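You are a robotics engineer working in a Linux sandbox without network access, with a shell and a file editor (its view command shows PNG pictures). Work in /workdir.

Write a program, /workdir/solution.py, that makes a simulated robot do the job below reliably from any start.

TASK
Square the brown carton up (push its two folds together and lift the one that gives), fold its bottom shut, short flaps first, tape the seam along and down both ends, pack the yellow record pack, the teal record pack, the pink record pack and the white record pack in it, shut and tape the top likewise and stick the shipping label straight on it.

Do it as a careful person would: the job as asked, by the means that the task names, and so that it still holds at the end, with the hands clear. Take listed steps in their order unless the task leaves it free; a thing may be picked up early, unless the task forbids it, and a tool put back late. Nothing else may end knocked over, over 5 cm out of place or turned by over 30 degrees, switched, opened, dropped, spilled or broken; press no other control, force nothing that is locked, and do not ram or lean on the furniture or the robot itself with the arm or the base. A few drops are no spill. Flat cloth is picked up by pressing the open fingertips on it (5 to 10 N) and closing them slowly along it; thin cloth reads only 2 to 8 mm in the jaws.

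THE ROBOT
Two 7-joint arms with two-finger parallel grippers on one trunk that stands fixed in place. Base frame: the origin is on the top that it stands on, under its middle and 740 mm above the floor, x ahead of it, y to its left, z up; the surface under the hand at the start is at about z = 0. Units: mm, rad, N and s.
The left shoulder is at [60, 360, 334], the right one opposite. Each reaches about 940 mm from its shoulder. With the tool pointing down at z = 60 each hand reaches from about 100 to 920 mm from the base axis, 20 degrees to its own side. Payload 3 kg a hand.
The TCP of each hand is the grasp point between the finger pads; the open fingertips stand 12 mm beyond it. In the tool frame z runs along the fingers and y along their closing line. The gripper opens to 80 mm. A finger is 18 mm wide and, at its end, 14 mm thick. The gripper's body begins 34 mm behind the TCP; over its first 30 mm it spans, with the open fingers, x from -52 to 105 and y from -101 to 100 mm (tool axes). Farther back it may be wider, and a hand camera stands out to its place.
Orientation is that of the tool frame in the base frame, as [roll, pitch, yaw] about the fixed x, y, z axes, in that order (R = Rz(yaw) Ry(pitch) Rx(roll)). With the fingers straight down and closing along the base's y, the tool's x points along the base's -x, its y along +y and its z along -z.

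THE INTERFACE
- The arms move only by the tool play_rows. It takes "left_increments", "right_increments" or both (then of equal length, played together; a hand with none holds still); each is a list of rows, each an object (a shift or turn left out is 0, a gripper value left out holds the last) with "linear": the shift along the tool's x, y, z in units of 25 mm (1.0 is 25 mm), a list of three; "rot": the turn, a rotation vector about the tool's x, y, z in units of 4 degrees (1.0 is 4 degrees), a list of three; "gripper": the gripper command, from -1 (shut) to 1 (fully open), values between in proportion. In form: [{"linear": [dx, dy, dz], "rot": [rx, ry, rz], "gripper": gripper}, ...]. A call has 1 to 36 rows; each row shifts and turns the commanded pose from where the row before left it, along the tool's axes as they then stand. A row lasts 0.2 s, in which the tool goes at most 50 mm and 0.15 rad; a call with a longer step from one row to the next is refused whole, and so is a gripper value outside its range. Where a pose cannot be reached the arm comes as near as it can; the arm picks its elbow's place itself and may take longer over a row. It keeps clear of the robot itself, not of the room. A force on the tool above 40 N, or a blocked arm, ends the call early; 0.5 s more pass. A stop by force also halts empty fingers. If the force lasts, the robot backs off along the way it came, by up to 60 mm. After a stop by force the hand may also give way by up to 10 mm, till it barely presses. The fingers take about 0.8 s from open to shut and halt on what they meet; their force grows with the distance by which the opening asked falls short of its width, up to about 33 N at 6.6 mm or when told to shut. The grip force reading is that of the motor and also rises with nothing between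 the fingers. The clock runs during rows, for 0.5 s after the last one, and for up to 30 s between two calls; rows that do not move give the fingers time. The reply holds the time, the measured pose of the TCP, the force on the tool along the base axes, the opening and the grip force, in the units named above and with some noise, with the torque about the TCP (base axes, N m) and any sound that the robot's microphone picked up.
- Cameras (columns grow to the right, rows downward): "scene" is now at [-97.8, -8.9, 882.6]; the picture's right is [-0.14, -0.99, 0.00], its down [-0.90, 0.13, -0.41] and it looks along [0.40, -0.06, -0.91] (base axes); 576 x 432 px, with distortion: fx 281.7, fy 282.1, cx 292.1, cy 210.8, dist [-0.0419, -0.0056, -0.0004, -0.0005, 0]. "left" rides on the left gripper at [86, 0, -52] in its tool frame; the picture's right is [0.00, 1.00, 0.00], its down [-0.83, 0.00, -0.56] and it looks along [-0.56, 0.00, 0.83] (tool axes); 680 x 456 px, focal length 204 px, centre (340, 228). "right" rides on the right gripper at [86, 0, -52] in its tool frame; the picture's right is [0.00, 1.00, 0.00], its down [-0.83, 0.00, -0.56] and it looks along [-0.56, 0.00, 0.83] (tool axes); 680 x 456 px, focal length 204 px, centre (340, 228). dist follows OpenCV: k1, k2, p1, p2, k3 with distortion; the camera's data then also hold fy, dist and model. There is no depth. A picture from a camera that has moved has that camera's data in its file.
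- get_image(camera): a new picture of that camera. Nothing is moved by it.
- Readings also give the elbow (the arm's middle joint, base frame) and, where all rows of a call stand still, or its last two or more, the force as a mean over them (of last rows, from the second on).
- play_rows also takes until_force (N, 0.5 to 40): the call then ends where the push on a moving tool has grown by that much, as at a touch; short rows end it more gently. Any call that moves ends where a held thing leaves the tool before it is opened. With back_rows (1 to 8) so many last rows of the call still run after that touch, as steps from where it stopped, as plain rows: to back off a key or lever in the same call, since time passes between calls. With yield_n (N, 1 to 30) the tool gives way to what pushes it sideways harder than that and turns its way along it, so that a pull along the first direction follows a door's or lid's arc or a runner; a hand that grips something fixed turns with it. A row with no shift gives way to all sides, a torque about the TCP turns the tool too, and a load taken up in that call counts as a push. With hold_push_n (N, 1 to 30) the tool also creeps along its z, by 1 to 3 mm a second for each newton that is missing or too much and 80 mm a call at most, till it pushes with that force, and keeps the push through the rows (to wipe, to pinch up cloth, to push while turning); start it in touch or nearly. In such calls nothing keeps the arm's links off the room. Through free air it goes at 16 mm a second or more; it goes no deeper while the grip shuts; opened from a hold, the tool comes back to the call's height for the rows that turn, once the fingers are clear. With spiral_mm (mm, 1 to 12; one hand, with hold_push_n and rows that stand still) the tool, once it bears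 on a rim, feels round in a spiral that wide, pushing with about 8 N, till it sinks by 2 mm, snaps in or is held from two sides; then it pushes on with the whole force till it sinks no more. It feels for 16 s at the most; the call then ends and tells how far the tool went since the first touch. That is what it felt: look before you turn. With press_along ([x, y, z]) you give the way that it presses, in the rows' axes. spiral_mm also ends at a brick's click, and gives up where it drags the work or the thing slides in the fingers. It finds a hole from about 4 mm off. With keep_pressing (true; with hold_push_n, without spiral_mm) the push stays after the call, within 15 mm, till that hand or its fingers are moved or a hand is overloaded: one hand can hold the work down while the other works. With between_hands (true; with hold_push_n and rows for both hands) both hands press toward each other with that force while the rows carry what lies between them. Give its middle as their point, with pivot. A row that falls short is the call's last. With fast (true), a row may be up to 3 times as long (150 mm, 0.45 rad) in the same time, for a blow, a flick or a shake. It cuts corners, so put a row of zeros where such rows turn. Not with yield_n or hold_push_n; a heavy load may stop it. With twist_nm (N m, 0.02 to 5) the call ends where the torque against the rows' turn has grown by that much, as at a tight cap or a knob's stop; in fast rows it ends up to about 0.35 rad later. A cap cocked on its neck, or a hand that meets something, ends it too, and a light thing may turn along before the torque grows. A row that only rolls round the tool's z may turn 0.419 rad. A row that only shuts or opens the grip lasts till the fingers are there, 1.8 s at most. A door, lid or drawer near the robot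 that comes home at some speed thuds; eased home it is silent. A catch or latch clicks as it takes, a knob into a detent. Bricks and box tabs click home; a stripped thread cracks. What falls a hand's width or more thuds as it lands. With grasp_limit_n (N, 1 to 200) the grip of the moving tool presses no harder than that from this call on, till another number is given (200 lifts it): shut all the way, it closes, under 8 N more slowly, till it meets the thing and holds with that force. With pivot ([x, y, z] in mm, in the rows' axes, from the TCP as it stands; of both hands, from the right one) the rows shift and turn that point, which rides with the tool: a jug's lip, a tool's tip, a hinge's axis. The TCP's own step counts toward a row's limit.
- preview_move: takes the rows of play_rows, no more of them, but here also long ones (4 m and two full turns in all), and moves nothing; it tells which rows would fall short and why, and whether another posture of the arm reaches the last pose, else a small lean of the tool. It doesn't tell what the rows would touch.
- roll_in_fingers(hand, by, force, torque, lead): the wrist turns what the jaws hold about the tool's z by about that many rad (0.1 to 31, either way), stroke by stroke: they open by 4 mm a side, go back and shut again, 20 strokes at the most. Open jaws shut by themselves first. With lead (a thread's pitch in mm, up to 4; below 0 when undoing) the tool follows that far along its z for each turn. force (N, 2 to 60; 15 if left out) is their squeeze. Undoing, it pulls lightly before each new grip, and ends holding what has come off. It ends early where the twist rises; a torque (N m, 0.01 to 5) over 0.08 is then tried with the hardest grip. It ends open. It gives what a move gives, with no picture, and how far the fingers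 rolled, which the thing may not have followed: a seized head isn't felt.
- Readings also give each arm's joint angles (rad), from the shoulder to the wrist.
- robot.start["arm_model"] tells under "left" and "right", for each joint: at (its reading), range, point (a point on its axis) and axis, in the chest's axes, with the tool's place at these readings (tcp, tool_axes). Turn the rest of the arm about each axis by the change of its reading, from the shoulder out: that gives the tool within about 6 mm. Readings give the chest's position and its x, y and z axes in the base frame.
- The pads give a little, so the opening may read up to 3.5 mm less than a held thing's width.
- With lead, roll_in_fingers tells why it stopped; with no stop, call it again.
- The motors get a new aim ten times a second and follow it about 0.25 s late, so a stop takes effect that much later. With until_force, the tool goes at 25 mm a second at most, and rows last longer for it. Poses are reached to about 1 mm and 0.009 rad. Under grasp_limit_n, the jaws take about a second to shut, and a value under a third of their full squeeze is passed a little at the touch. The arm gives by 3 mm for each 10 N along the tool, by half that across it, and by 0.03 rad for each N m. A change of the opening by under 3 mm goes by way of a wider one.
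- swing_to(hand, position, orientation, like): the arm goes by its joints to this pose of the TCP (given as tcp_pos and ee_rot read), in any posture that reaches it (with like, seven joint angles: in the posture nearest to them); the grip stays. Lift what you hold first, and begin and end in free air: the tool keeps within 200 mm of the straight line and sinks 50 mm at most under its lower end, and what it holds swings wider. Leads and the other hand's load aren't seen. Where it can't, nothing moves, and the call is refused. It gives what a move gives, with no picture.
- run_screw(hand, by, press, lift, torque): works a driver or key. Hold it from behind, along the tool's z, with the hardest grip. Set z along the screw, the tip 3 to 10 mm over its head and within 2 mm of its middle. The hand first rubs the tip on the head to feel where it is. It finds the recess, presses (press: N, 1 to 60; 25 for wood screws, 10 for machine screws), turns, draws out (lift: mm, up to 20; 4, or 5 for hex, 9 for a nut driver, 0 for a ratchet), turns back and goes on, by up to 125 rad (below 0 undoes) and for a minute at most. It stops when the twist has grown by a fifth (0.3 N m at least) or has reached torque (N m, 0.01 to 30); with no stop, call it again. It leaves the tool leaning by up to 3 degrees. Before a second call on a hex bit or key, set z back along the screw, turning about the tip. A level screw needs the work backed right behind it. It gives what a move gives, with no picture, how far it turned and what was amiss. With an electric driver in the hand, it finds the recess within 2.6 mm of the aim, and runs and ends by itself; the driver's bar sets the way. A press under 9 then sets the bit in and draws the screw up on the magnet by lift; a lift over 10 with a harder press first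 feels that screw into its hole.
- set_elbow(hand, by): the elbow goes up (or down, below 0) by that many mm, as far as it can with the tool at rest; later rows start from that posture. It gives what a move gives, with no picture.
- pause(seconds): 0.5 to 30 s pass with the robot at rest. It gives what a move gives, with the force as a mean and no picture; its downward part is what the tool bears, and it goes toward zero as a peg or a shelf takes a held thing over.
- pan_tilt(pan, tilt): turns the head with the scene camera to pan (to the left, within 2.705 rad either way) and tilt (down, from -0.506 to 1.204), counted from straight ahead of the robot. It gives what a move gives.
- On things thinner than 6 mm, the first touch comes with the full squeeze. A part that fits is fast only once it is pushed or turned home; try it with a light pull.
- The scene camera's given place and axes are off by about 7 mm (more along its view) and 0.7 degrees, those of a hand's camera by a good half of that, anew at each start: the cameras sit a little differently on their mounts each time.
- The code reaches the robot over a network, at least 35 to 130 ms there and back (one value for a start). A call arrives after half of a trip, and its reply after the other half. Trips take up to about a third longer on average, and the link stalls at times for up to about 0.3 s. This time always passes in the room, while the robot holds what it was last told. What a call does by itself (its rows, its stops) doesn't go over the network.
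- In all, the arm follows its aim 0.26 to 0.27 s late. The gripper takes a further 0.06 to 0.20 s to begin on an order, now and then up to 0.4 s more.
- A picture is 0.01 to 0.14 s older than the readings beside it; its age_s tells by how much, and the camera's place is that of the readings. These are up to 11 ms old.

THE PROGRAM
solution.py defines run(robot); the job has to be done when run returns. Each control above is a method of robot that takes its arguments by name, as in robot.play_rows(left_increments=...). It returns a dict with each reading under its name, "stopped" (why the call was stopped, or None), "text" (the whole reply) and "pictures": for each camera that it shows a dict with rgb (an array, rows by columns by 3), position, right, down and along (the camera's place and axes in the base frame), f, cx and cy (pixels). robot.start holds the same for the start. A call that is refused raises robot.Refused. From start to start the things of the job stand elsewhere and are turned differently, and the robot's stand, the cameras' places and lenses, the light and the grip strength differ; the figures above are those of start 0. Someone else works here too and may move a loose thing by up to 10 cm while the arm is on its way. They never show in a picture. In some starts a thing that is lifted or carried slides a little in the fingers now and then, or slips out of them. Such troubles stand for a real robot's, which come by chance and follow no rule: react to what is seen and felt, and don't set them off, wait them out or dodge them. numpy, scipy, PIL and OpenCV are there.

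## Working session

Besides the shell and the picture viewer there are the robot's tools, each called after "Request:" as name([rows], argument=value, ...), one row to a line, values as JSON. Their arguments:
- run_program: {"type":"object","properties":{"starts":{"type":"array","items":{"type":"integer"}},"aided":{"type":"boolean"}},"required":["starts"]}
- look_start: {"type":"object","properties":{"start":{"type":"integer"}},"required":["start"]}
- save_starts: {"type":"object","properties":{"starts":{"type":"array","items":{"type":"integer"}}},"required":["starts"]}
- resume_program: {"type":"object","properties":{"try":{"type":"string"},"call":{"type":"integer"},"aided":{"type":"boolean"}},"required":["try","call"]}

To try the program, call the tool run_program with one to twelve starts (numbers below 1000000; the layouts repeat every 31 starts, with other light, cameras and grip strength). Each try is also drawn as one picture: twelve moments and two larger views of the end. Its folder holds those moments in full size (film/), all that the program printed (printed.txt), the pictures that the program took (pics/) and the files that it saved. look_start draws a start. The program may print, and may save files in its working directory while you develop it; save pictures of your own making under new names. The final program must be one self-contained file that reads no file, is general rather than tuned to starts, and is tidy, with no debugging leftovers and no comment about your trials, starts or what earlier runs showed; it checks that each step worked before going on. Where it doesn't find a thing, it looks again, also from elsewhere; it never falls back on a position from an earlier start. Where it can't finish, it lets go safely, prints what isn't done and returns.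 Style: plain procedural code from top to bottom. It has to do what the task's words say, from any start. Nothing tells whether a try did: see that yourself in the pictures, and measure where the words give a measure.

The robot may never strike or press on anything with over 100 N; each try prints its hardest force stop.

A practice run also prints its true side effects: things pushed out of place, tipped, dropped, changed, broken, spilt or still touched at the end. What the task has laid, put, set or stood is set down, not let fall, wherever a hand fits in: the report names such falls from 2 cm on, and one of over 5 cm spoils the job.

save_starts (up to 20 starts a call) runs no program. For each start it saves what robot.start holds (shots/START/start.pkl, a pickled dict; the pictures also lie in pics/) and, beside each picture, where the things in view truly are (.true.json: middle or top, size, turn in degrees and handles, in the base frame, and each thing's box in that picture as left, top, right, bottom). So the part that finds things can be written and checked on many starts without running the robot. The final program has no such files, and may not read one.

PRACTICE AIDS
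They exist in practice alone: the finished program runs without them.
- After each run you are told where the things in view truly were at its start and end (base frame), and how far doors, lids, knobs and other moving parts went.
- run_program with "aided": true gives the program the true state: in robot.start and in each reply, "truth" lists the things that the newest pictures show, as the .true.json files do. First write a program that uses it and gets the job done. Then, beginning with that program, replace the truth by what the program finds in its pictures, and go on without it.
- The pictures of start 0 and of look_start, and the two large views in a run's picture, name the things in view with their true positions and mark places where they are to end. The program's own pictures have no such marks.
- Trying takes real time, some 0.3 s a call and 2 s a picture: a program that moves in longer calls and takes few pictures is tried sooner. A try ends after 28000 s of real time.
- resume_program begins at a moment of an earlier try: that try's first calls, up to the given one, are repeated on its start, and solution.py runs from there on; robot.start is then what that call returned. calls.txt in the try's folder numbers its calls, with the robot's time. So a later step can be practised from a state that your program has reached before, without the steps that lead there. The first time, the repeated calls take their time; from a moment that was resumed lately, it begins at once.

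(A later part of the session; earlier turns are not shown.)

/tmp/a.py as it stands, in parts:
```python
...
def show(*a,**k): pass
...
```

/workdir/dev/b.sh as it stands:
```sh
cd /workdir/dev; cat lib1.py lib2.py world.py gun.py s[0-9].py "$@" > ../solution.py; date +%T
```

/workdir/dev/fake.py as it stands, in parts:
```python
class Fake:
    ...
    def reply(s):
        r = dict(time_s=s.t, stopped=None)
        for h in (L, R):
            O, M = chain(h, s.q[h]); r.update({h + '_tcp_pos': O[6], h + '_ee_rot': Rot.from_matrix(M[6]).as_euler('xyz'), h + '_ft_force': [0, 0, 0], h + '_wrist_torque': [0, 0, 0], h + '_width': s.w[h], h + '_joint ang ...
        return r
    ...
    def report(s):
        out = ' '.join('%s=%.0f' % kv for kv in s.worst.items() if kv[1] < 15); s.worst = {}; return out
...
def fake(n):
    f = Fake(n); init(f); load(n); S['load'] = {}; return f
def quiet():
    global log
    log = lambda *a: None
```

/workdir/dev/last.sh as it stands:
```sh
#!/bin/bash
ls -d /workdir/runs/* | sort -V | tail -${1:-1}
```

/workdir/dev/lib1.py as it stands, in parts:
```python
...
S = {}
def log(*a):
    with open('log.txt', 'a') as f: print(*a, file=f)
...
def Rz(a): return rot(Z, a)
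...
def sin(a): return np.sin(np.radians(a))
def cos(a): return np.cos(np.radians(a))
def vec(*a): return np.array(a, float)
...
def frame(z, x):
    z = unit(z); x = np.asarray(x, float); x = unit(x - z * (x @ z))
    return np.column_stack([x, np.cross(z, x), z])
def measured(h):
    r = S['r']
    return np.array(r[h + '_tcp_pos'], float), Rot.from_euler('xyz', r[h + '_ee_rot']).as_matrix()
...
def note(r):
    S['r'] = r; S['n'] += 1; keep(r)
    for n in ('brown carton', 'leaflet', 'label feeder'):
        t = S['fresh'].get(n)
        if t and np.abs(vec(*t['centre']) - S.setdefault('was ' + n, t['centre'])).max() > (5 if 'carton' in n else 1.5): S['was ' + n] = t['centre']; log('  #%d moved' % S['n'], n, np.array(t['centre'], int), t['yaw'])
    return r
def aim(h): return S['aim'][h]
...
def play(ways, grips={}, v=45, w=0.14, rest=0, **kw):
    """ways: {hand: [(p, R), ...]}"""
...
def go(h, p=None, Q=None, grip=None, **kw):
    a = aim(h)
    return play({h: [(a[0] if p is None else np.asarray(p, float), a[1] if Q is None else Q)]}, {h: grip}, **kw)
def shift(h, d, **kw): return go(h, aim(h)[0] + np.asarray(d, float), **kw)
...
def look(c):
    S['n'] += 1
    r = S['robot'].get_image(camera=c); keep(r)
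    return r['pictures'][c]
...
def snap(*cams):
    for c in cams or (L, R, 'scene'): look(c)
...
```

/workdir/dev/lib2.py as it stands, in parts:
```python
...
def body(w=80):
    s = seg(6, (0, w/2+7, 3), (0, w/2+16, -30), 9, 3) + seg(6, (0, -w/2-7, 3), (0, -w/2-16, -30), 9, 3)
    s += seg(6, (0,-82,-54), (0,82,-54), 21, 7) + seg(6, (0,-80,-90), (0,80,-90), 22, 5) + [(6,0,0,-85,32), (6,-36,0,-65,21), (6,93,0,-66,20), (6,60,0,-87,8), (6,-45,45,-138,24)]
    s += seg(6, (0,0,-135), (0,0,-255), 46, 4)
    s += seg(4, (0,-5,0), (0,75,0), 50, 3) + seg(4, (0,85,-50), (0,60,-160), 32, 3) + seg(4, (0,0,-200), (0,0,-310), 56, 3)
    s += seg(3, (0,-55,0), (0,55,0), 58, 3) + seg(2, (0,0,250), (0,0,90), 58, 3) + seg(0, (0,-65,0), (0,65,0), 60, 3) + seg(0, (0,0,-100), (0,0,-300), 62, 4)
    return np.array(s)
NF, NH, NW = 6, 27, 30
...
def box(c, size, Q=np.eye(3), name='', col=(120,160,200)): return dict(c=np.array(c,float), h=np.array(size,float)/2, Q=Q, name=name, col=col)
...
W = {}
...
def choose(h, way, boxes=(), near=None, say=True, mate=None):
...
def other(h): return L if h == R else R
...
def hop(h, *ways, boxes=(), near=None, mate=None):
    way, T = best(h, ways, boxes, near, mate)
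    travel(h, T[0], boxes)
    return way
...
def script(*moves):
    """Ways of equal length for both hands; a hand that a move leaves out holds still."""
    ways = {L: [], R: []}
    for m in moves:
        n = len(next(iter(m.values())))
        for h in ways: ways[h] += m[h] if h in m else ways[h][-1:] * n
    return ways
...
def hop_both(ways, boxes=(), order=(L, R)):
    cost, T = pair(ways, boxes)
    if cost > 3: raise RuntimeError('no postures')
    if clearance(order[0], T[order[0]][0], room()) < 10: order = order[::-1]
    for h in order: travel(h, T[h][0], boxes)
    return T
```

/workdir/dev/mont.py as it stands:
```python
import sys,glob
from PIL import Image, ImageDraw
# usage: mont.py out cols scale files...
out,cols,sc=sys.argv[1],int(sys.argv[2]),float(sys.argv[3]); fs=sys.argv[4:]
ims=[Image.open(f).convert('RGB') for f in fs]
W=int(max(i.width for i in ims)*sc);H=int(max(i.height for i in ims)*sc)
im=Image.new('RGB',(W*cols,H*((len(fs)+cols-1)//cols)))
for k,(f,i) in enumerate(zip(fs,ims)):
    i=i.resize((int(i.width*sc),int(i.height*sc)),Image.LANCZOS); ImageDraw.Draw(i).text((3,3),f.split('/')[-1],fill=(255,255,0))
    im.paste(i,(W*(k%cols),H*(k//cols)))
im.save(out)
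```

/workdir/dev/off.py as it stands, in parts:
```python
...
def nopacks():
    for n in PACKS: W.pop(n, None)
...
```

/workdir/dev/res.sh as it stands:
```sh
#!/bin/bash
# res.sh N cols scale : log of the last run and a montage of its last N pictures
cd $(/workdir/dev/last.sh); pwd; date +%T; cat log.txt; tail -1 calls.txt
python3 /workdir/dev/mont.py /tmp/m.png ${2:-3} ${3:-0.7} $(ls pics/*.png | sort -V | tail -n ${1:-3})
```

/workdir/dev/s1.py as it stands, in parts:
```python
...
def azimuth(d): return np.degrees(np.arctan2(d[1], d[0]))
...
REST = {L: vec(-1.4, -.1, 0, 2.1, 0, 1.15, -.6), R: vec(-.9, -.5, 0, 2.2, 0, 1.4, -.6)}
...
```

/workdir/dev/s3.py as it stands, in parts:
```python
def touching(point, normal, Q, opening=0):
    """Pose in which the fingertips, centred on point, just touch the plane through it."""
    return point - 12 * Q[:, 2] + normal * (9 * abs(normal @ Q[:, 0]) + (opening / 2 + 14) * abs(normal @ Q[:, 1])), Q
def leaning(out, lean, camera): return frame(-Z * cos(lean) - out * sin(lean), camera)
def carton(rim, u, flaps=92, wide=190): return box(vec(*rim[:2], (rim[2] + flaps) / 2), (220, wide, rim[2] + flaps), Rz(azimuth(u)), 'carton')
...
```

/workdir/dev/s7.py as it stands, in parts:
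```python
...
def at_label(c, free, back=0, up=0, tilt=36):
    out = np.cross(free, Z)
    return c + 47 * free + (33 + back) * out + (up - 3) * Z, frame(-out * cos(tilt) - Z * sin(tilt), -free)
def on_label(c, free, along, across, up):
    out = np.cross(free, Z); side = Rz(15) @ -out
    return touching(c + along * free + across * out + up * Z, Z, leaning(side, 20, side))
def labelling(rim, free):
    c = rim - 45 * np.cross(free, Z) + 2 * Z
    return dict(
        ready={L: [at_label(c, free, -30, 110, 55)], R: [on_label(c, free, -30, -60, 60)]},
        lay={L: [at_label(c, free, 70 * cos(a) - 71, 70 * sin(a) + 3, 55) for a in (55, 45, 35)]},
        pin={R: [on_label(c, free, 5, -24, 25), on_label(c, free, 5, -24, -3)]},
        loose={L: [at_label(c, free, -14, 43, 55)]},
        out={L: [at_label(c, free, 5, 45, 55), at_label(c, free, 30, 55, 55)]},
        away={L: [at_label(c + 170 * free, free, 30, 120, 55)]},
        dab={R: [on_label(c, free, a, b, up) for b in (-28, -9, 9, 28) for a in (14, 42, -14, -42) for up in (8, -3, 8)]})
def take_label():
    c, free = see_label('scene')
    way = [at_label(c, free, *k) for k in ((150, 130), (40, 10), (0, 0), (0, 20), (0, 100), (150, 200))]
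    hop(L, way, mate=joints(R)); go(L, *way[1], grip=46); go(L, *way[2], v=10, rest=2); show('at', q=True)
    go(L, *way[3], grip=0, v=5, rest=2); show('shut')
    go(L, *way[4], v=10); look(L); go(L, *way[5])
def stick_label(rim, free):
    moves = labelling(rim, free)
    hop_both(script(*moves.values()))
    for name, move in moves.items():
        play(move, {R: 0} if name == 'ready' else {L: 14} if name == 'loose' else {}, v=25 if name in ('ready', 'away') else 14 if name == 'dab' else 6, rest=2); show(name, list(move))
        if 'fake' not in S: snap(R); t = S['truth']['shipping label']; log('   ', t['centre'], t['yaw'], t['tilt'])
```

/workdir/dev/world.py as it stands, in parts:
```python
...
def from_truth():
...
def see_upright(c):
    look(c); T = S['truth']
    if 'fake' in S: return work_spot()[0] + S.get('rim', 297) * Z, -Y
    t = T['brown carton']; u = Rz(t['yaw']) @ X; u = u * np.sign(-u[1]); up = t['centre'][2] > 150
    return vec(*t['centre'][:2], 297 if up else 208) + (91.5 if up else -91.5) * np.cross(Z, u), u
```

Request:
resume_program(try="057_start25", call=19, aided=true)

```text
start 25: the program ran to its end; ended at 25 s after 2 calls; force stops 0; side effects: ds label is still touched; picture: runs/058_start25/film.png
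truly, at the start (base frame, mm): yellow record pack middle [139.0, 155.0, 92.0], turned -88.0 degrees; brown carton inside top [117.0, -90.0, 94.0], turned -90.0 degrees; teal record pack middle [219.0, 159.0, 92.0], turned -91.0 degrees; pink record pack middle [299.0, 155.0, 92.0], turned -90.0 degrees; white record pack middle [379.0, 159.0, 92.0], turned -92.0 degrees; shipping label middle [324.0, -470.0, 75.0], turned -90.0 degrees; leaflet middle [540.0, -180.0, 133.0], turned -90.0 degrees; brown carton back top flap middle [363.0, -270.0, 12.0], turned to 0.0 degrees (shut 90.0, open 0.0); brown carton front top flap middle [363.0, -90.0, 2.0], turned to 0.0 degrees (shut 90.0, open 0.0); brown carton left top flap middle [359.0, -75.0, 9.0], turned to 0.0 degrees (shut 90.0, open 0.0); label feeder middle [350.0, -470.0, 38.0], turned -90.0 degrees; brown carton back wall middle [214.0, -270.0, 12.0], turned to 178.0 degrees (shut 90.0, open 0.0)
truly, at the end (base frame, mm): yellow record pack middle [139.0, 155.0, 92.0], turned -88.0 degrees; brown carton inside top [117.0, -90.0, 94.0], turned -90.0 degrees; teal record pack middle [219.0, 159.0, 92.0], turned -91.0 degrees; pink record pack middle [299.0, 155.0, 92.0], turned -90.0 degrees; white record pack middle [379.0, 159.0, 92.0], turned -92.0 degrees; shipping label middle [325.0, -256.0, 291.0], turned -89.0 degrees; red tape gun middle [158.0, -598.0, 29.0], turned -2.0 degrees; label feeder middle [350.0, -470.0, 38.0], turned -90.0 degrees; brown carton back wall middle [214.0, -270.0, 12.0], turned to 178.0 degrees (shut 90.0, open 0.0); brown carton back top flap middle [363.0, -270.0, 12.0], turned to 0.0 degrees (shut 90.0, open 0.0); brown carton right wall middle [214.0, -285.0,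 5.0], turned to 2.0 degrees (shut 90.0, open 0.0); leaflet middle [540.0, -180.0, 133.0], turned -90.0 degrees; brown carton left wall middle [214.0, -75.0, 9.0], turned to 2.0 degrees (shut 90.0, open 0.0); brown carton left top flap middle [359.0, -75.0, 9.0], turned to 0.0 degrees (shut 90.0, open 0.0); brown carton front top flap middle [363.0, -90.0, 2.0], turned to 0.0 degrees (shut 90.0, open 0.0); brown carton back bottom flap middle [65.0, -270.0, 12.0], turned to 0.0 degrees (shut 90.0, open 0.0)
truly, parts that move: brown carton back top flap turns from 90 (shut) to 0 (open) degrees: 0 at the start, 0 to 0 on the way, 0 at the end; brown carton front top flap turns from 90 (shut) to 0 (open) degrees: 0 at the start, 0 to 0 on the way, 0 at the end; brown carton left top flap turns from 90 (shut) to 0 (open) degrees: 0 at the start, 0 to 0 on the way, 0 at the end; brown carton back wall turns from 90 (shut) to 0 (open) degrees: 178 at the start, 178 to 178 on the way, 178 at the end; brown carton back bottom flap turns from 90 (shut) to 0 (open) degrees: 0 at the start, 0 to 0 on the way, 0 at the end; brown carton left wall turns from 90 (shut) to 0 (open) degrees: 2 at the start, 2 to 2 on the way, 2 at the end; brown carton front bottom flap turns from 90 (shut) to 0 (open) degrees: 0 at the start, 0 to 0 on the way, 0 at the end; brown carton right wall turns from 90 (shut) to 0 (open) degrees: 2 at the start, 2 to 2 on the way, 2 at the end
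```

```bash
cd /workdir/dev; ./res.sh 6 3 0.7
```

```text
/workdir/runs/058_start25
16:09:33
   pair cost 16.91 (14.55 0.17) gap -8 [ 0.4  0.7  0.7  2.1 -1.8  0.  -0.5] [-0.5  0.3  0.4  2.6 -2.6 -0.4  0.7]
ABORT no postures
21 24.9 s play_rows
```

View /tmp/m.png

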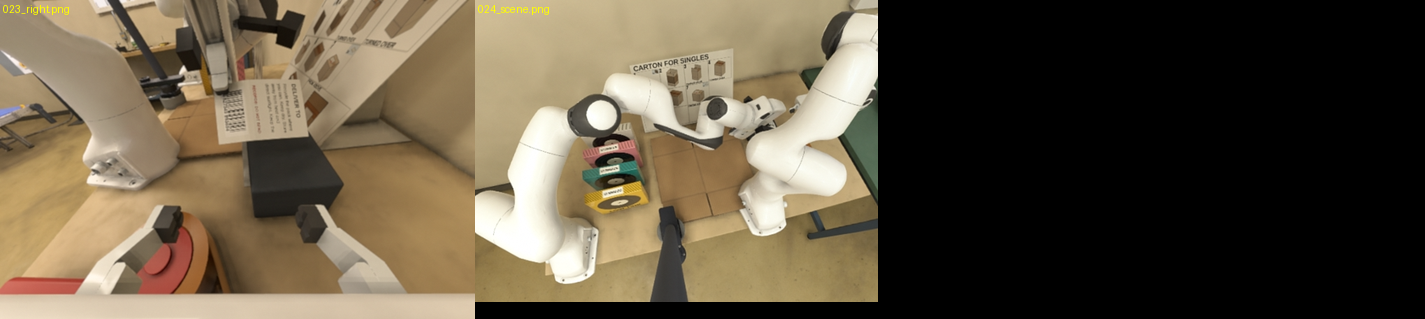

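```bash
cd /workdir/dev; cat >> off.py <<'EOF'
def hands_gap(pl, pr, wl=0, wr=0):
    a, b = body(wl)[:NH], body(wr)[:NH]
    A = pl[0] + a[:, 1:4] @ pl[1].T; B = pr[0] + b[:, 1:4] @ pr[1].T
    d = np.linalg.norm(A[:, None] - B, axis=-1) - a[:, 4:5] - b[:, 4]; i, j = np.unravel_index(d.argmin(), d.shape)
    return round(d.min()), a[i, 1:4], b[j, 1:4]
EOF
cat > t5.py <<'EOF'
exec(open('/workdir/dev/off.py').read())
c = vec(0, 0, 0); free = Y; out = X
for az in (0, 20, 45, 70):
  for lean in (20, 30, 40):
    side = Rz(az) @ -out
    print(az, lean, *hands_gap(at_label(c, free, -14, 43, 55), touching(c + 5 * free - 24 * out, Z, leaning(side, lean, side))))
EOF
python3 t5.py
```

```text
0 20 -13 [  0.  82. -54.] [ -45.   45. -138.]
0 30 5 [  0.  82. -54.] [ -45.   45. -138.]
0 40 25 [  0.  82. -54.] [-36.   0. -65.]
20 20 -3 [  0.  82. -54.] [ -45.   45. -138.]
20 30 18 [  0.  82. -54.] [ -45.   45. -138.]
20 40 29 [  0.  82. -54.] [-36.   0. -65.]
45 20 10 [  0.   54.7 -54. ] [-36.   0. -65.]
45 30 22 [  0.   54.7 -54. ] [-36.   0. -65.]
45 40 33 [  0.  82. -54.] [-36.   0. -65.]
70 20 -22 [ 93.   0. -66.] [  0. -80. -90.]
70 30 -8 [ 93.   0. -66.] [  0. -80. -90.]
70 40 4 [ 93.   0. -66.] [  0. -82. -54.]
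```

```bash
cd /workdir/dev; cat > e1.py <<'EOF'
def lab(): snap(R); t = S['truth']['shipping label']; log('   ', t['centre'], t['size'], t['yaw'], t['tilt'], t['foot_top_z'])
def main(robot):
    look('scene'); from_truth(); W['feeder'] = box((350, -470, 38), (118, 120, 75)); W['gun'] = box((158, -598, 29), (306, 126, 58), Rz(-2))
    c, free = vec(250, -250, 14), -X
    shift(L, vec(0, 200, 50)); go(L, *at_label(c, free, -36, 110, 62)); shift(R, vec(0, 170, 20)); lab()
    for a in (60, 40, 20):
        go(L, *at_label(c, free, 70 * cos(a) - 71, 70 * sin(a) + 3, 62), v=5, rest=2); show(a, (L,)); lab()
    go(L, *at_label(c, free, -5, 31, 62), grip=14, rest=4); show('open', (L,)); lab()
    shift(L, 20 * Y + 10 * Z, v=4); show('out', (L,)); lab()
    shift(L, 20 * Y + 10 * Z, v=4); show('out', (L,)); lab()
    shift(L, 40 * Y + 20 * Z, v=4); show('out', (L,)); lab()
EOF
./b.sh e1.py
```

```text
16:10:13
```

Request:
resume_program(try="057_start25", call=19, aided=true)

```text
start 25: the program ran to its end; ended at 44 s after 19 calls; force stops 0; side effects: ds label is still touched; ds pack is still touched; picture: runs/059_start25/film.png
truly, at the start (base frame, mm): yellow record pack middle [139.0, 155.0, 92.0], turned -88.0 degrees; brown carton inside top [117.0, -90.0, 94.0], turned -90.0 degrees; teal record pack middle [219.0, 159.0, 92.0], turned -91.0 degrees; pink record pack middle [299.0, 155.0, 92.0], turned -90.0 degrees; white record pack middle [379.0, 159.0, 92.0], turned -92.0 degrees; shipping label middle [324.0, -470.0, 75.0], turned -90.0 degrees; leaflet middle [540.0, -180.0, 133.0], turned -90.0 degrees; brown carton back top flap middle [363.0, -270.0, 12.0], turned to 0.0 degrees (shut 90.0, open 0.0); brown carton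 front top flap middle [363.0, -90.0, 2.0], turned to 0.0 degrees (shut 90.0, open 0.0); brown carton left top flap middle [359.0, -75.0, 9.0], turned to 0.0 degrees (shut 90.0, open 0.0); label feeder middle [350.0, -470.0, 38.0], turned -90.0 degrees; brown carton back wall middle [214.0, -270.0, 12.0], turned to 178.0 degrees (shut 90.0, open 0.0)
truly, at the end (base frame, mm): yellow record pack middle [139.0, 155.0, 92.0], turned -88.0 degrees; brown carton inside top [117.0, -90.0, 94.0], turned -90.0 degrees; teal record pack middle [221.0, 179.0, 92.0], turned -88.0 degrees; pink record pack middle [304.0, 156.0, 93.0], turned -89.0 degrees; white record pack middle [379.0, 159.0, 92.0], turned -92.0 degrees; shipping label middle [245.0, -158.0, 49.0], turned -100.0 degrees; brown carton left wall middle [214.0, -75.0, 9.0], turned to 2.0 degrees (shut 90.0, open 0.0); label feeder middle [350.0, -470.0, 38.0], turned -90.0 degrees; brown carton back wall middle [214.0, -270.0, 12.0], turned to 178.0 degrees (shut 90.0, open 0.0); brown carton right wall middle [214.0, -285.0, 5.0], turned to 2.0 degrees (shut 90.0, open 0.0); brown carton left bottom flap middle [69.0, -75.0, 9.0], turned to 0.0 degrees (shut 90.0, open 0.0); brown carton front bottom flap middle [65.0, -90.0, 2.0], turned to 0.0 degrees (shut 90.0, open 0.0); brown carton left top flap middle [359.0, -75.0, 9.0], turned to 0.0 degrees (shut 90.0, open 0.0); brown carton front top flap middle [363.0, -90.0, 2.0], turned to 0.0 degrees (shut 90.0, open 0.0); brown carton back bottom flap middle [65.0, -270.0, 12.0], turned to 0.0 degrees (shut 90.0, open 0.0); brown carton right top flap middle [359.0, -285.0, 5.0], turned to -0.0 degrees (shut 90.0, open 0.0)
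truly, parts that move: brown carton back top flap turns from 90 (shut) to 0 (open) degrees: 0 at the start, 0 to 0 on the way, 0 at the end; brown carton front top flap turns from 90 (shut) to 0 (open) degrees: 0 at the start, 0 to 0 on the way, 0 at the end; brown carton left top flap turns from 90 (shut) to 0 (open) degrees: 0 at the start, 0 to 0 on the way, 0 at the end; brown carton back wall turns from 90 (shut) to 0 (open) degrees: 178 at the start, 178 to 178 on the way, 178 at the end; brown carton right wall turns from 90 (shut) to 0 (open) degrees: 2 at the start, 2 to 2 on the way, 2 at the end; brown carton right top flap turns from 90 (shut) to 0 (open) degrees: -0 at the start, -0 to -0 on the way, -0 at the end; brown carton back bottom flap turns from 90 (shut) to 0 (open) degrees: 0 at the start, 0 to 0 on the way, 0 at the end; brown carton left wall turns from 90 (shut) to 0 (open) degrees: 2 at the start, 2 to 2 on the way, 2 at the end
```

```bash
cd /workdir/dev; ./res.sh 8 3 0.7
```

```text
/workdir/runs/059_start25
16:11:24
    [249.0, -264.0, 88.0] [76.0, 114.0, 0.0] -89.0 64 [52.0, 125.0]
#6 60 t=31 bw=178 lw=2 rw=2
    l [203 -253 74] e[-0.1 -0.3 -0.2] F[-0.3 0.1 -0.2] w0
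    [249.0, -270.0, 46.0] [76.0, 114.0, 0.0] -89.0 56 [14.0, 78.0]
#8 40 t=33 
    l [203 -235 59] e[0.3 -0.3 -0.4] F[0. -0.1 0. ] w0
    [250.0, -255.0, 38.0] [76.0, 114.0, 0.0] -89.0 33 [14.0, 62.0]
#10 20 t=35 
    l [203 -222 38] e[-0.3 0.3 -0.4] F[-0.1 -0.1 -0. ] w0
    [249.0, -244.0, 27.0] [76.0, 114.0, 0.0] -89.0 9 [14.0, 41.0]
#12 open t=37 
    l [203 -222 41] e[-0.3 0.4 -0.6] F[-0.1 -0.1 0.1] w14
    [250.0, -247.0, 28.0] [76.0, 114.0, 0.0] -88.0 18 [14.0, 43.0]
#14 out t=39 
    l [203 -202 51] e[0.1 0.3 -1.1] F[-0.8 0.9 -0.5] w14
    [247.0, -228.0, 33.0] [76.0, 114.0, 0.0] -93.0 25 [14.0, 52.0]
#16 out t=41 
    l [203 -181 60] e[0. 1. -1.5] F[0.2 0.1 -0.5] w14
    [245.0, -207.0, 38.0] [76.0, 114.0, 0.0] -96.0 32 [14.0, 63.0]
  #18 {'the left forearm leant on something, up to 6 N': ''}
#18 out t=44 
    l [203 -141 82] e[0. 0.7 -0.3] F[-1. 0.1 -0.8] w14
    [245.0, -158.0, 49.0] [76.0, 114.0, 0.0] -100.0 54 [14.0, 84.0]
38 44.0 s get_image
```

View /tmp/m.png

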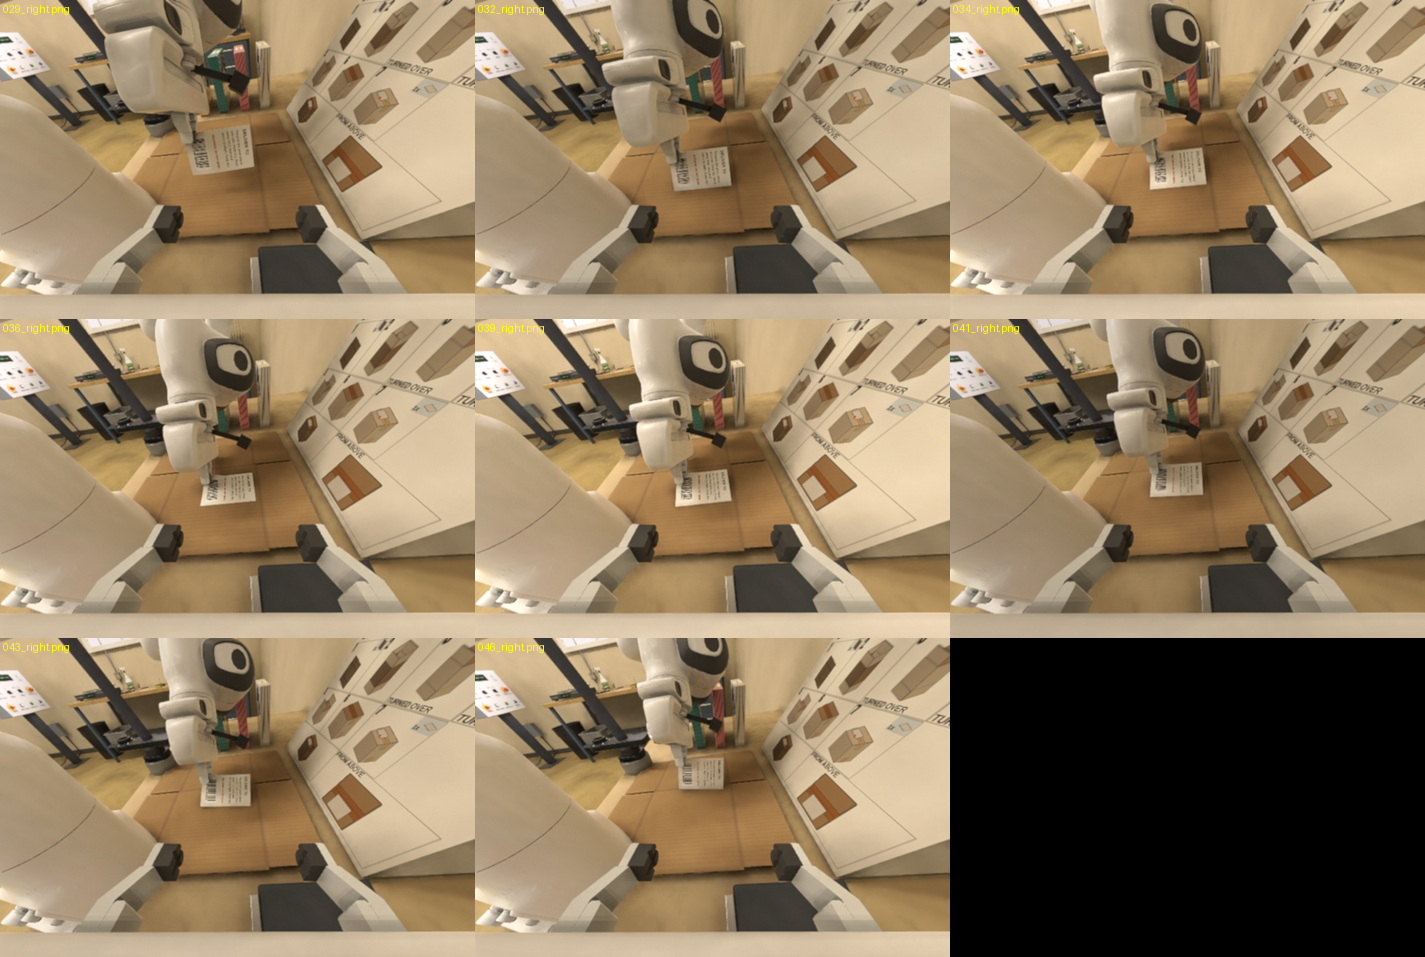

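```bash
cd /workdir/dev; cat > t6.py <<'EOF'
exec(open('/workdir/dev/off.py').read())
c = vec(0, 0, 0); free = Y; out = X
for az in (0, 30, 50, 70, 90):
  for lean in (20, 30, 40):
    side = Rz(az) @ -out
    print(az, lean, [[hands_gap(at_label(c, free, -5, 29, 60), touching(c + a * free + b * out, Z, leaning(side, lean, cam)))[0] for a, b in ((30, -22), (5, -22), (-25, -20), (-35, 0))] for cam in (side, Rz(45) @ side, Rz(90) @ side)])
EOF
python3 t6.py
```

```text
0 20 [[-11, -8, -1, -19], [-12, -9, 12, 7], [-26, -1, -5, -24]]
0 30 [[-9, 8, 16, -2], [-4, -3, 15, 19], [-24, 0, 12, -7]]
0 40 [[0, 15, 33, 15], [8, 9, 22, 22], [-20, 2, 29, 10]]
30 20 [[-13, 4, 22, 14], [-7, -8, -14, -19], [-27, -24, 4, -3]]
30 30 [[-8, 11, 38, 27], [3, 2, 0, -8], [-36, -18, 11, 6]]
30 40 [[4, 22, 48, 39], [14, 16, 16, 5], [-28, -8, 21, 15]]
50 20 [[-14, 2, 21, 15], [-12, 4, -21, -35], [-27, -34, -10, -1]]
50 30 [[-7, 13, 32, 25], [-5, 4, -11, -24], [-28, -27, 1, 14]]
50 40 [[5, 23, 42, 34], [3, 10, 2, -10], [-35, -15, 15, 21]]
70 20 [[-14, -18, -5, -3], [-30, -10, -3, -17], [-28, -31, -19, -9]]
70 30 [[-15, -12, 5, 8], [-23, 0, -6, -23], [-25, -29, -4, 5]]
70 40 [[-9, -3, 16, 19], [-10, 13, -2, -18], [-39, -19, 11, 22]]
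90 20 [[-14, -19, -23, -19], [-37, -33, -3, -6], [-27, -27, -26, -13]]
90 30 [[-15, -32, -16, -10], [-31, -18, 10, -12], [-21, -31, -17, 3]]
90 40 [[-31, -27, -7, 1], [-23, -3, 6, -13], [-35, -22, -5, 13]]
```

```bash
cd /workdir/dev; python3 - <<'EOF'
s=open('s7.py').read()
a=s.index('def on_label'); b=s.index('def take_label')
s=s[:a]+'''def on_label(c, free, along, across, up):
    out = np.cross(free, Z); side = Rz(35) @ -out
    return touching(c + along * free + across * out - 8 * side + up * Z, Z, leaning(side, 24, side))
def labelling(rim, free):
    c = rim - 47 * np.cross(free, Z) + 2 * Z
    def dabs(spots): return [on_label(c, free, *spot, up) for spot in spots for up in (8, -3, -3, 8)]
    return dict(
        ready={L: [at_label(c, free, -30, 110, 60)], R: [on_label(c, free, -70, -70, 60)]},
        lay={L: [at_label(c, free, *k, 60) for k in ((-36, 64), (-17, 48), (-9, 27))]},
        pin={R: [on_label(c, free, -45, -27, 25)] + dabs([(-45, -27), (-10, -27), (-25, -18)])[:-1]},
        loose={L: [at_label(c, free, -8, 32, 60)]},
        out={L: [at_label(c + 30 * free, free, 12, 32, 60), at_label(c + 50 * free, free, 25, 45, 60)]},
        away={L: [at_label(c + 170 * free, free, 40, 120, 60)]},
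        dab={R: dabs([(-25, -18)] + [(a, b) for b in (-27, -9, 9, 27) for a in (-15, -42, 15, 42)])[3:]})
'''+s[b:]
open('s7.py','w').write(s)
EOF
cat > e1.py <<'EOF'
def lab(): snap(R); t = S['truth']['shipping label']; log('   ', t['centre'], t['size'], t['yaw'], t['tilt'], t['foot_top_z'])
def main(robot):
    look('scene'); from_truth(); W['feeder'] = box((350, -470, 38), (118, 120, 75)); W['gun'] = box((158, -598, 29), (306, 126, 58), Rz(-2))
    moves = labelling(vec(250, -203, 12), -X)
    go(R, aim(R)[0] + vec(0, -60, 120), grip=0)
    hop(R, [on_label(vec(250, -250, 14), -X, -45, -40, 90)] + moves['pin'][R])
    moves['away'] = {L: [at_label(vec(210, -250, 14), -X, 150, 200, 60)]}; moves['lay'][L] = moves['lay'][L][2:]
    for name in list(moves)[1:]:
        play(moves[name], {L: 14} if name == 'loose' else {}, v=25 if name in ('ready', 'away') else 14 if name == 'dab' else 6, rest=2); show(name); lab()
    shift(R, 60 * Z); lab()
EOF
./b.sh e1.py
```

```text
16:16:40
```

Request:
resume_program(try="059_start25", call=29, aided=true)

```text
start 25: the program ran to its end; ended at 64 s after 19 calls; force stops 1, the hardest at 40 N; side effects: ds label is still touched; picture: runs/060_start25/film.png
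truly, at the start (base frame, mm): yellow record pack middle [139.0, 155.0, 92.0], turned -88.0 degrees; brown carton inside top [117.0, -90.0, 94.0], turned -90.0 degrees; teal record pack middle [219.0, 159.0, 92.0], turned -91.0 degrees; pink record pack middle [299.0, 155.0, 92.0], turned -90.0 degrees; white record pack middle [379.0, 159.0, 92.0], turned -92.0 degrees; shipping label middle [324.0, -470.0, 75.0], turned -90.0 degrees; leaflet middle [540.0, -180.0, 133.0], turned -90.0 degrees; brown carton back top flap middle [363.0, -270.0, 12.0], turned to 0.0 degrees (shut 90.0, open 0.0); brown carton front top flap middle [363.0, -90.0, 2.0], turned to 0.0 degrees (shut 90.0, open 0.0); brown carton left top flap middle [359.0, -75.0, 9.0], turned to 0.0 degrees (shut 90.0, open 0.0); label feeder middle [350.0, -470.0, 38.0], turned -90.0 degrees; brown carton back wall middle [214.0, -270.0, 12.0], turned to 178.0 degrees (shut 90.0, open 0.0)
truly, at the end (base frame, mm): yellow record pack middle [139.0, 155.0, 92.0], turned -88.0 degrees; brown carton inside top [117.0, -93.0, 97.0], turned -90.0 degrees; teal record pack middle [219.0, 159.0, 92.0], turned -91.0 degrees; pink record pack middle [299.0, 155.0, 92.0], turned -90.0 degrees; white record pack middle [379.0, 159.0, 92.0], turned -92.0 degrees; shipping label middle [250.0, -248.0, 12.0], turned -91.0 degrees; brown carton back wall middle [215.0, -270.0, 9.0], turned to 178.0 degrees (shut 90.0, open 0.0); brown carton back top flap middle [363.0, -270.0, 9.0], turned to 0.0 degrees (shut 90.0, open 0.0); brown carton back bottom flap middle [66.0, -270.0, 9.0], turned to 0.0 degrees (shut 90.0, open 0.0); brown carton left wall middle [214.0, -75.0, 13.0], turned to 2.0 degrees (shut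 90.0, open 0.0); brown carton front top flap middle [363.0, -90.0, 5.0], turned to 0.0 degrees (shut 90.0, open 0.0); label feeder middle [350.0, -470.0, 38.0], turned -90.0 degrees; brown carton left bottom flap middle [69.0, -75.0, 13.0], turned to 0.0 degrees (shut 90.0, open 0.0); brown carton left top flap middle [359.0, -75.0, 13.0], turned to 0.0 degrees (shut 90.0, open 0.0); brown carton front bottom flap middle [65.0, -90.0, 5.0], turned to -0.0 degrees (shut 90.0, open 0.0); leaflet middle [540.0, -180.0, 133.0], turned -90.0 degrees
truly, parts that move: brown carton back top flap turns from 90 (shut) to 0 (open) degrees: 0 at the start, 0 to 0 on the way, 0 at the end; brown carton front top flap turns from 90 (shut) to 0 (open) degrees: 0 at the start, 0 to 0 on the way, 0 at the end; brown carton left top flap turns from 90 (shut) to 0 (open) degrees: 0 at the start, 0 to 0 on the way, 0 at the end; brown carton back wall turns from 90 (shut) to 0 (open) degrees: 178 at the start, 178 to 178 on the way, 178 at the end; brown carton right wall turns from 90 (shut) to 0 (open) degrees: 2 at the start, 2 to 2 on the way, 2 at the end; brown carton right top flap turns from 90 (shut) to 0 (open) degrees: -0 at the start, -0 to 0.1 on the way, 0.1 at the end; brown carton back bottom flap turns from 90 (shut) to 0 (open) degrees: 0 at the start, 0 to 0 on the way, 0 at the end; brown carton left wall turns from 90 (shut) to 0 (open) degrees: 2 at the start, 2 to 2 on the way, 2 at the end
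```

```bash
cd /workdir/dev; ./res.sh 6 3 0.7
```

```text
/workdir/runs/060_start25
16:18:49
   choose right cost 0.59 hand 24 feeder lim 0.05 env 59 own 57 in 173 -0.9 -0.6 1.2 3.0 1.1 1.1 -2.9 -> -1.6 -0.4 2.1 2.9 1.5 0.8 -3.2
#5 lay t=45 bw=178 lw=2 rw=2
    l [204 -226 38] e[0.6 -0.2 0.3] F[-0.2 -0.1 0.1] w0 r [294 -288 118] e[0.6 -0.2 -0.2] F[0.1 0.1 0.1] w0
    [250.0, -250.0, 28.0] [76.0, 114.0, 0.0] -90.0 11 [14.0, 42.0]
#8 pin t=54 
    l [204 -226 38] e[0.6 -0.4 0.1] F[0.7 -0.7 -0.2] w0 r [273 -265 26] e[0.2 0.4 0.8] F[-1.6 -0.2 8.2] w0
    [250.0, -250.0, 26.0] [76.0, 114.0, 0.0] -90.0 11 [10.0, 42.0]
#10 loose t=55 
    l [204 -226 43] e[0.7 -0.5 0.1] F[0.7 -0.7 0.2] w14 r [274 -265 26] e[0.3 0.5 0.8] F[-1.3 0.2 8.3] w0
    [251.0, -251.0, 28.0] [76.0, 114.0, 0.0] -91.0 19 [10.0, 46.0]
#12 out t=59 
    l [154 -191 54] e[0.9 1.2 -1.5] F[0.3 0.2 0.5] w14 r [274 -265 26] e[0.4 0.5 0.8] F[-1.2 0.1 7.8] w0
    [250.0, -249.0, 14.0] [76.0, 114.0, 0.0] -91.0 7 [10.0, 18.0]
#14 away t=62 
    l [163 -66 212] e[0.1 1.2 0.5] F[-0.3 0.7 0.1] w14 r [274 -265 26] e[0.4 0.5 0.8] F[-1.1 0.2 7.8] w0
    [250.0, -249.0, 14.0] [76.0, 114.0, 0.0] -91.0 6 [10.0, 18.0]
  #16 STOP stopped in row 5 (right hand): the force on the tool passed its limit at 40 N (the readings are from after the stop); the commanded pose is now the measured one
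#16 stop t=64 
    l [163 -66 211] e[0. 0. 0.] F[0. 0.7 0.9] w14 q -0.75 0.43 1.79 2.75 -1.28 0.13 -0.93 r [263 -274 26] e[0. 0. 0.] F[-0.6 -0.4 1.2] w0 q -1.63 -0.34 2.10 2.96 1.50 0.70 -3.18
ABORT stop
48 64.0 s get_image
```

View /tmp/m.png

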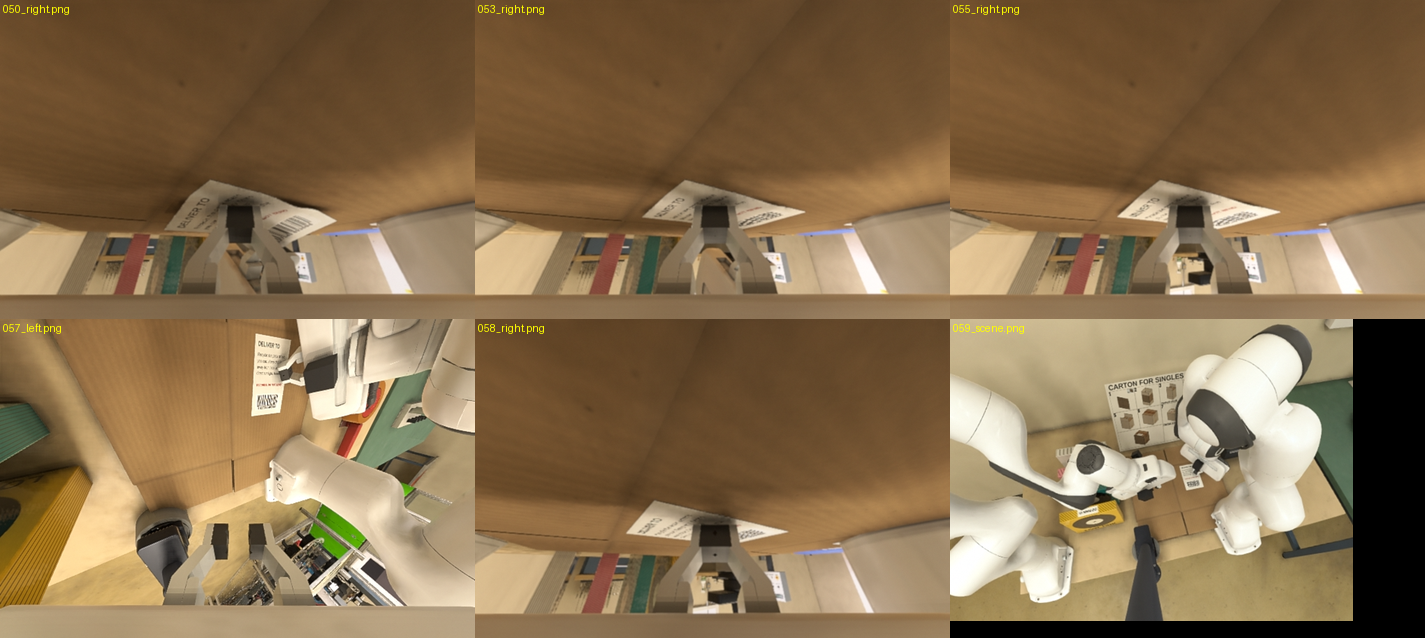

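```bash
cd /workdir/dev
for d in /workdir/runs/053_start{0,1,2,5,8,11}; do echo $d $(stat -c %y $d/pics/000_scene.png | cut -c12-19) $(stat -c %y $d/film.png | cut -c12-19) $(tail -1 $d/calls.txt); done
python3 - <<'EOF'
s=open('s7.py').read()
s=s.replace("dab={R: dabs([(-25, -18)] + [(a, b) for b in (-27, -9, 9, 27) for a in (-15, -42, 15, 42)])[3:]})",
"wipe={R: [on_label(c, free, a * k, b, -3) for k, b in ((1, -27), (-1, -9), (1, 9), (-1, 27)) for a in (-46, 46)] + [on_label(c, free, -46, 27, 60)]})")
s=s.replace("14 if name == 'dab' else 6","10 if name == 'wipe' else 5")
s=s.replace("hop_both(script(*moves.values()))","hop_both(script(*moves.values()), [carton(rim, free, 2)])")
open('s7.py','w').write(s)
EOF
cat > t5.py <<'EOF'
exec(open('/workdir/dev/off.py').read())
def show(*a,**k):
    r=f.report()
    if r: print(a[0], r)
for s in (25, 7, 1, 9):
    f = fake(s); nopacks(); S['fake'] = 2; f.q = dict(REST); note(f.reply()); S['rim'] = 208; S['aim']={h:measured(h) for h in (L,R)}
    rim, u = see_upright('scene'); W['carton'] = carton(rim, u, 2)
    try: take_label(); del W['carton']; stick_label(rim, -u)
    except RuntimeError as e: print(e)
EOF
OMP_NUM_THREADS=1 python3 t5.py
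```

```text
/workdir/runs/053_start0 00:00:00 00:00:00 6 9.0 s get_image
/workdir/runs/053_start1 00:00:00 00:00:00 5 7.4 s get_image
/workdir/runs/053_start2 00:00:00 00:00:00 6 8.4 s get_image
/workdir/runs/053_start5 00:00:00 00:00:00 6 9.0 s get_image
/workdir/runs/053_start8 00:00:00 00:00:00 6 9.6 s get_image
/workdir/runs/053_start11 00:00:00 00:00:00 6 9.1 s get_image
   choose left cost 1.27 hand 15 feeder lim 0.37 env 2 own 313 in 260 0.2 0.9 1.0 1.8 -2.3 0.1 -0.2 -> 0.3 0.6 0.8 1.9 -1.9 -0.1 -0.3
   route 4 4
at l:carton=-1
shut l:carton=3
   pair cost 0.53 (0.10 0.11) gap 12 [-0.1 -0.5  0.7  2.5  0.6  1.6  1.9] [ 1.9 -0.8 -0.7  2.9 -1.   0.9  1.4]
   route 4 4
pin arms=12
   choose left cost 0.52 hand 15 feeder lim 0.42 env 32 own 308 in 272 0.3 0.8 1.0 1.9 -2.4 0.1 0.1 -> 0.3 0.6 0.9 1.9 -2.3 -0.1 0.1
   route 4 4
   pair cost 0.54 (0.10 0.13) gap 12 [-0.1 -0.6  0.7  2.5  0.6  1.7  1.9] [ 2.2 -0.9 -0.8  2.9 -1.1  1.1  1.5]
   route 4 3
ready arms=-9
pin arms=12
   choose left cost 875354.61 hand 21 table lim -0.55 env -47 own 301 in 307 0.3 1.2 1.1 1.4 -0.1 0.6 -2.9 -> 1.1 1.7 0.9 -0.4 0.0 1.5 -2.8
no posture
   choose left cost 0.70 hand 15 feeder lim 0.16 env 22 own 322 in 303 1.2 0.6 0.0 2.0 -0.2 -0.4 -1.4 -> 1.1 0.5 0.1 2.0 -0.3 -0.3 -1.4
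   route 4 3
   pair cost 0.53 (0.10 0.11) gap 12 [-0.1 -0.5  0.7  2.5  0.6  1.6  1.9] [ 1.9 -0.8 -0.7  2.9 -1.   0.9  1.4]
   route 4 4
pin arms=12
```

```bash
cd /workdir/dev; cat > t6.py <<'EOF'
exec(open('/workdir/dev/off.py').read())
quiet()
def label_grip(c, l, az, t, cam):
    out = Rz(az) @ l; side = np.cross(Z, l)
    Q = frame(-out * cos(t) - Z * sin(t), cam * np.cross(Z, out))
    return c + 47 * l + 33 * np.sign(az) * side - 3 * Z, Q
opts = [(L, -90, 36), (L, -115, 36), (L, -105, 50), (R, -90, 50), (R, -115, 38), (R, -115, 50), (R, 115, 38), (R, 115, 50), (R, 90, 50), (R, 115, 58)]
print(opts)
for s in range(int(sys.argv[1]), 26, 2):
    f = fake(s); nopacks(); f.q = dict(REST); note(f.reply()); S['rim'] = 208
    W['carton'] = carton(*see_upright('scene'), 2)
    g = W.pop('gun'); W['roll'] = box(g['c'] + g['Q'] @ vec(36, 9, 0), (100, 100, 58), g['Q']); W['head'] = box(g['c'] + g['Q'] @ vec(115, -38, 0), (76, 50, 58), g['Q'])
    t = S['truth']['shipping label']; c = vec(*t['centre']); l = -Rz(t['yaw']) @ Y; row = []
    W['feeder'] = box(c - 31 * l - 37.5 * Z, (108, 116, 75), Rz(azimuth(l)))
    for h, az, tl in opts:
        cs = []
        for cam in (1, -1):
            p, Q = label_grip(c, l, az, tl, cam)
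            cs.append(choose(h, [(p + 20 * Rz(az) @ l + 50 * Z, Q), (p + 20 * Rz(az) @ l, Q), (p, Q), (p + 100 * Z, Q)], mate=REST[other(h)] + (h == L) * vec(-.7,0,0,0,0,0,0))[0])
        row.append(min(min(cs), 9))
    print('%2d' % s, c[:2].astype(int), int(t['yaw']), ' '.join('%.1f' % a for a in row))
EOF
export OMP_NUM_THREADS=1; (python3 t6.py 0 > /tmp/a.txt & python3 t6.py 1 > /tmp/b.txt; wait); sort -un /tmp/a.txt /tmp/b.txt; sed -n 2p /tmp/a.txt
```

```text
[('left', -90, 36), ('left', -115, 36), ('left', -105, 50), ('right', -90, 50), ('right', -115, 38), ('right', -115, 50), ('right', 115, 38), ('right', 115, 50), ('right', 90, 50), ('right', 115, 58)]
 0 [ 386 -483] -113 0.4 9.0 0.5 0.1 9.0 0.2 2.3 1.9 9.0 0.3Traceback (most recent call last):
  File "/workdir/dev/t6.py", line 11, in <module>
    W['carton'] = carton(*see_upright('scene'), 2)
                          ~~~~~~~~~~~^^^^^^^^^
  File "<string>", line 26, in see_upright
KeyError: 'brown carton'
Traceback (most recent call last):
  File "/workdir/dev/t6.py", line 11, in <module>
    W['carton'] = carton(*see_upright('scene'), 2)
                          ~~~~~~~~~~~^^^^^^^^^
  File "<string>", line 26, in see_upright
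KeyError: 'brown carton'
```

```bash
cd /workdir/dev; sed -i "s/S\['rim'\] = 208/S['rim'] = 208; S['fake'] = 2/" t6.py
export OMP_NUM_THREADS=1; (python3 t6.py 0 > /tmp/a.txt & python3 t6.py 1 > /tmp/b.txt; wait); head -1 /tmp/a.txt; tail -qn +2 /tmp/a.txt /tmp/b.txt | sort -n
```

```text
[('left', -90, 36), ('left', -115, 36), ('left', -105, 50), ('right', -90, 50), ('right', -115, 38), ('right', -115, 50), ('right', 115, 38), ('right', 115, 50), ('right', 90, 50), ('right', 115, 58)]
 0 [ 386 -483] -113 0.5 9.0 0.6 0.1 9.0 0.2 2.3 1.9 9.0 0.3
 1 [ 374 -548] -119 9.0 9.0 9.0 0.1 0.3 0.1 6.0 5.3 9.0 0.6
 2 [ 289 -445] -95 0.5 0.5 0.5 9.0 0.3 1.4 9.0 9.0 9.0 4.9
 3 [ 295 -516] -85 0.6 0.7 0.5 1.2 4.7 1.9 9.0 1.3 9.0 0.3
 4 [ 279 -447] -104 0.5 0.6 0.5 9.0 0.2 0.6 9.0 9.0 9.0 5.2
 5 [ 262 -451] -102 0.6 0.5 0.5 9.0 0.3 2.4 9.0 9.0 9.0 5.2
 6 [ 395 -479] -91 0.5 0.6 0.5 0.2 0.1 0.1 0.1 0.1 0.1 0.1
 7 [ 274 -470] -90 0.5 0.6 0.4 3.8 1.8 9.0 2.8 3.0 9.0 0.5
 8 [ 381 -474] -95 0.5 0.6 0.5 0.3 0.1 0.1 0.1 0.1 9.0 0.1
 9 [ 391 -501] -75 0.6 0.6 0.6 0.4 0.2 0.2 0.1 0.1 0.1 0.1
10 [ 391 -492] -75 0.6 0.6 0.5 0.4 0.2 0.2 0.1 0.1 0.1 0.1
11 [ 271 -494] -98 0.8 0.5 0.5 1.9 0.7 6.7 9.0 9.0 9.0 4.8
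12 [ 290 -450] -84 0.4 0.6 0.4 3.7 1.5 9.0 0.1 0.1 0.1 0.1
13 [ 415 -424] -106 0.6 4.2 0.5 0.1 1.6 0.1 0.1 0.1 3.8 0.1
14 [ 359 -489] -81 0.6 0.6 0.5 0.5 0.2 0.4 0.1 0.1 0.1 0.1
15 [ 372 -507] -75 0.6 0.6 0.6 0.4 0.3 0.5 0.1 0.1 0.1 0.1
16 [ 259 -462] -68 0.6 0.6 0.5 9.0 9.0 5.3 0.1 0.1 4.2 0.1
17 [ 373 -508] -90 0.6 0.7 0.6 0.6 0.2 0.1 0.1 0.1 0.1 0.1
18 [ 362 -468] -93 0.5 0.6 0.5 0.9 0.1 0.1 0.1 0.1 9.0 0.1
19 [ 363 -510] -93 0.6 0.7 0.5 0.9 0.1 0.1 0.1 0.1 0.1 0.1
20 [ 412 -483] -109 0.6 9.0 1.0 0.1 9.0 1.2 0.1 0.1 9.0 0.1
21 [ 369 -536] -109 1.8 9.0 9.0 0.1 0.3 0.1 0.1 0.1 9.0 0.1
22 [ 387 -526] -99 0.7 9.0 5.9 0.2 0.1 0.1 0.1 0.1 0.4 0.1
23 [ 388 -561] -70 9.0 9.0 9.0 0.3 0.3 0.3 0.1 0.1 0.1 0.1
24 [ 330 -435] -88 0.5 0.5 0.4 3.5 0.2 0.4 0.1 0.1 9.0 0.1
25 [ 324 -470] -90 0.7 0.5 0.5 1.3 0.2 0.6 2.8 3.0 9.0 0.4
```

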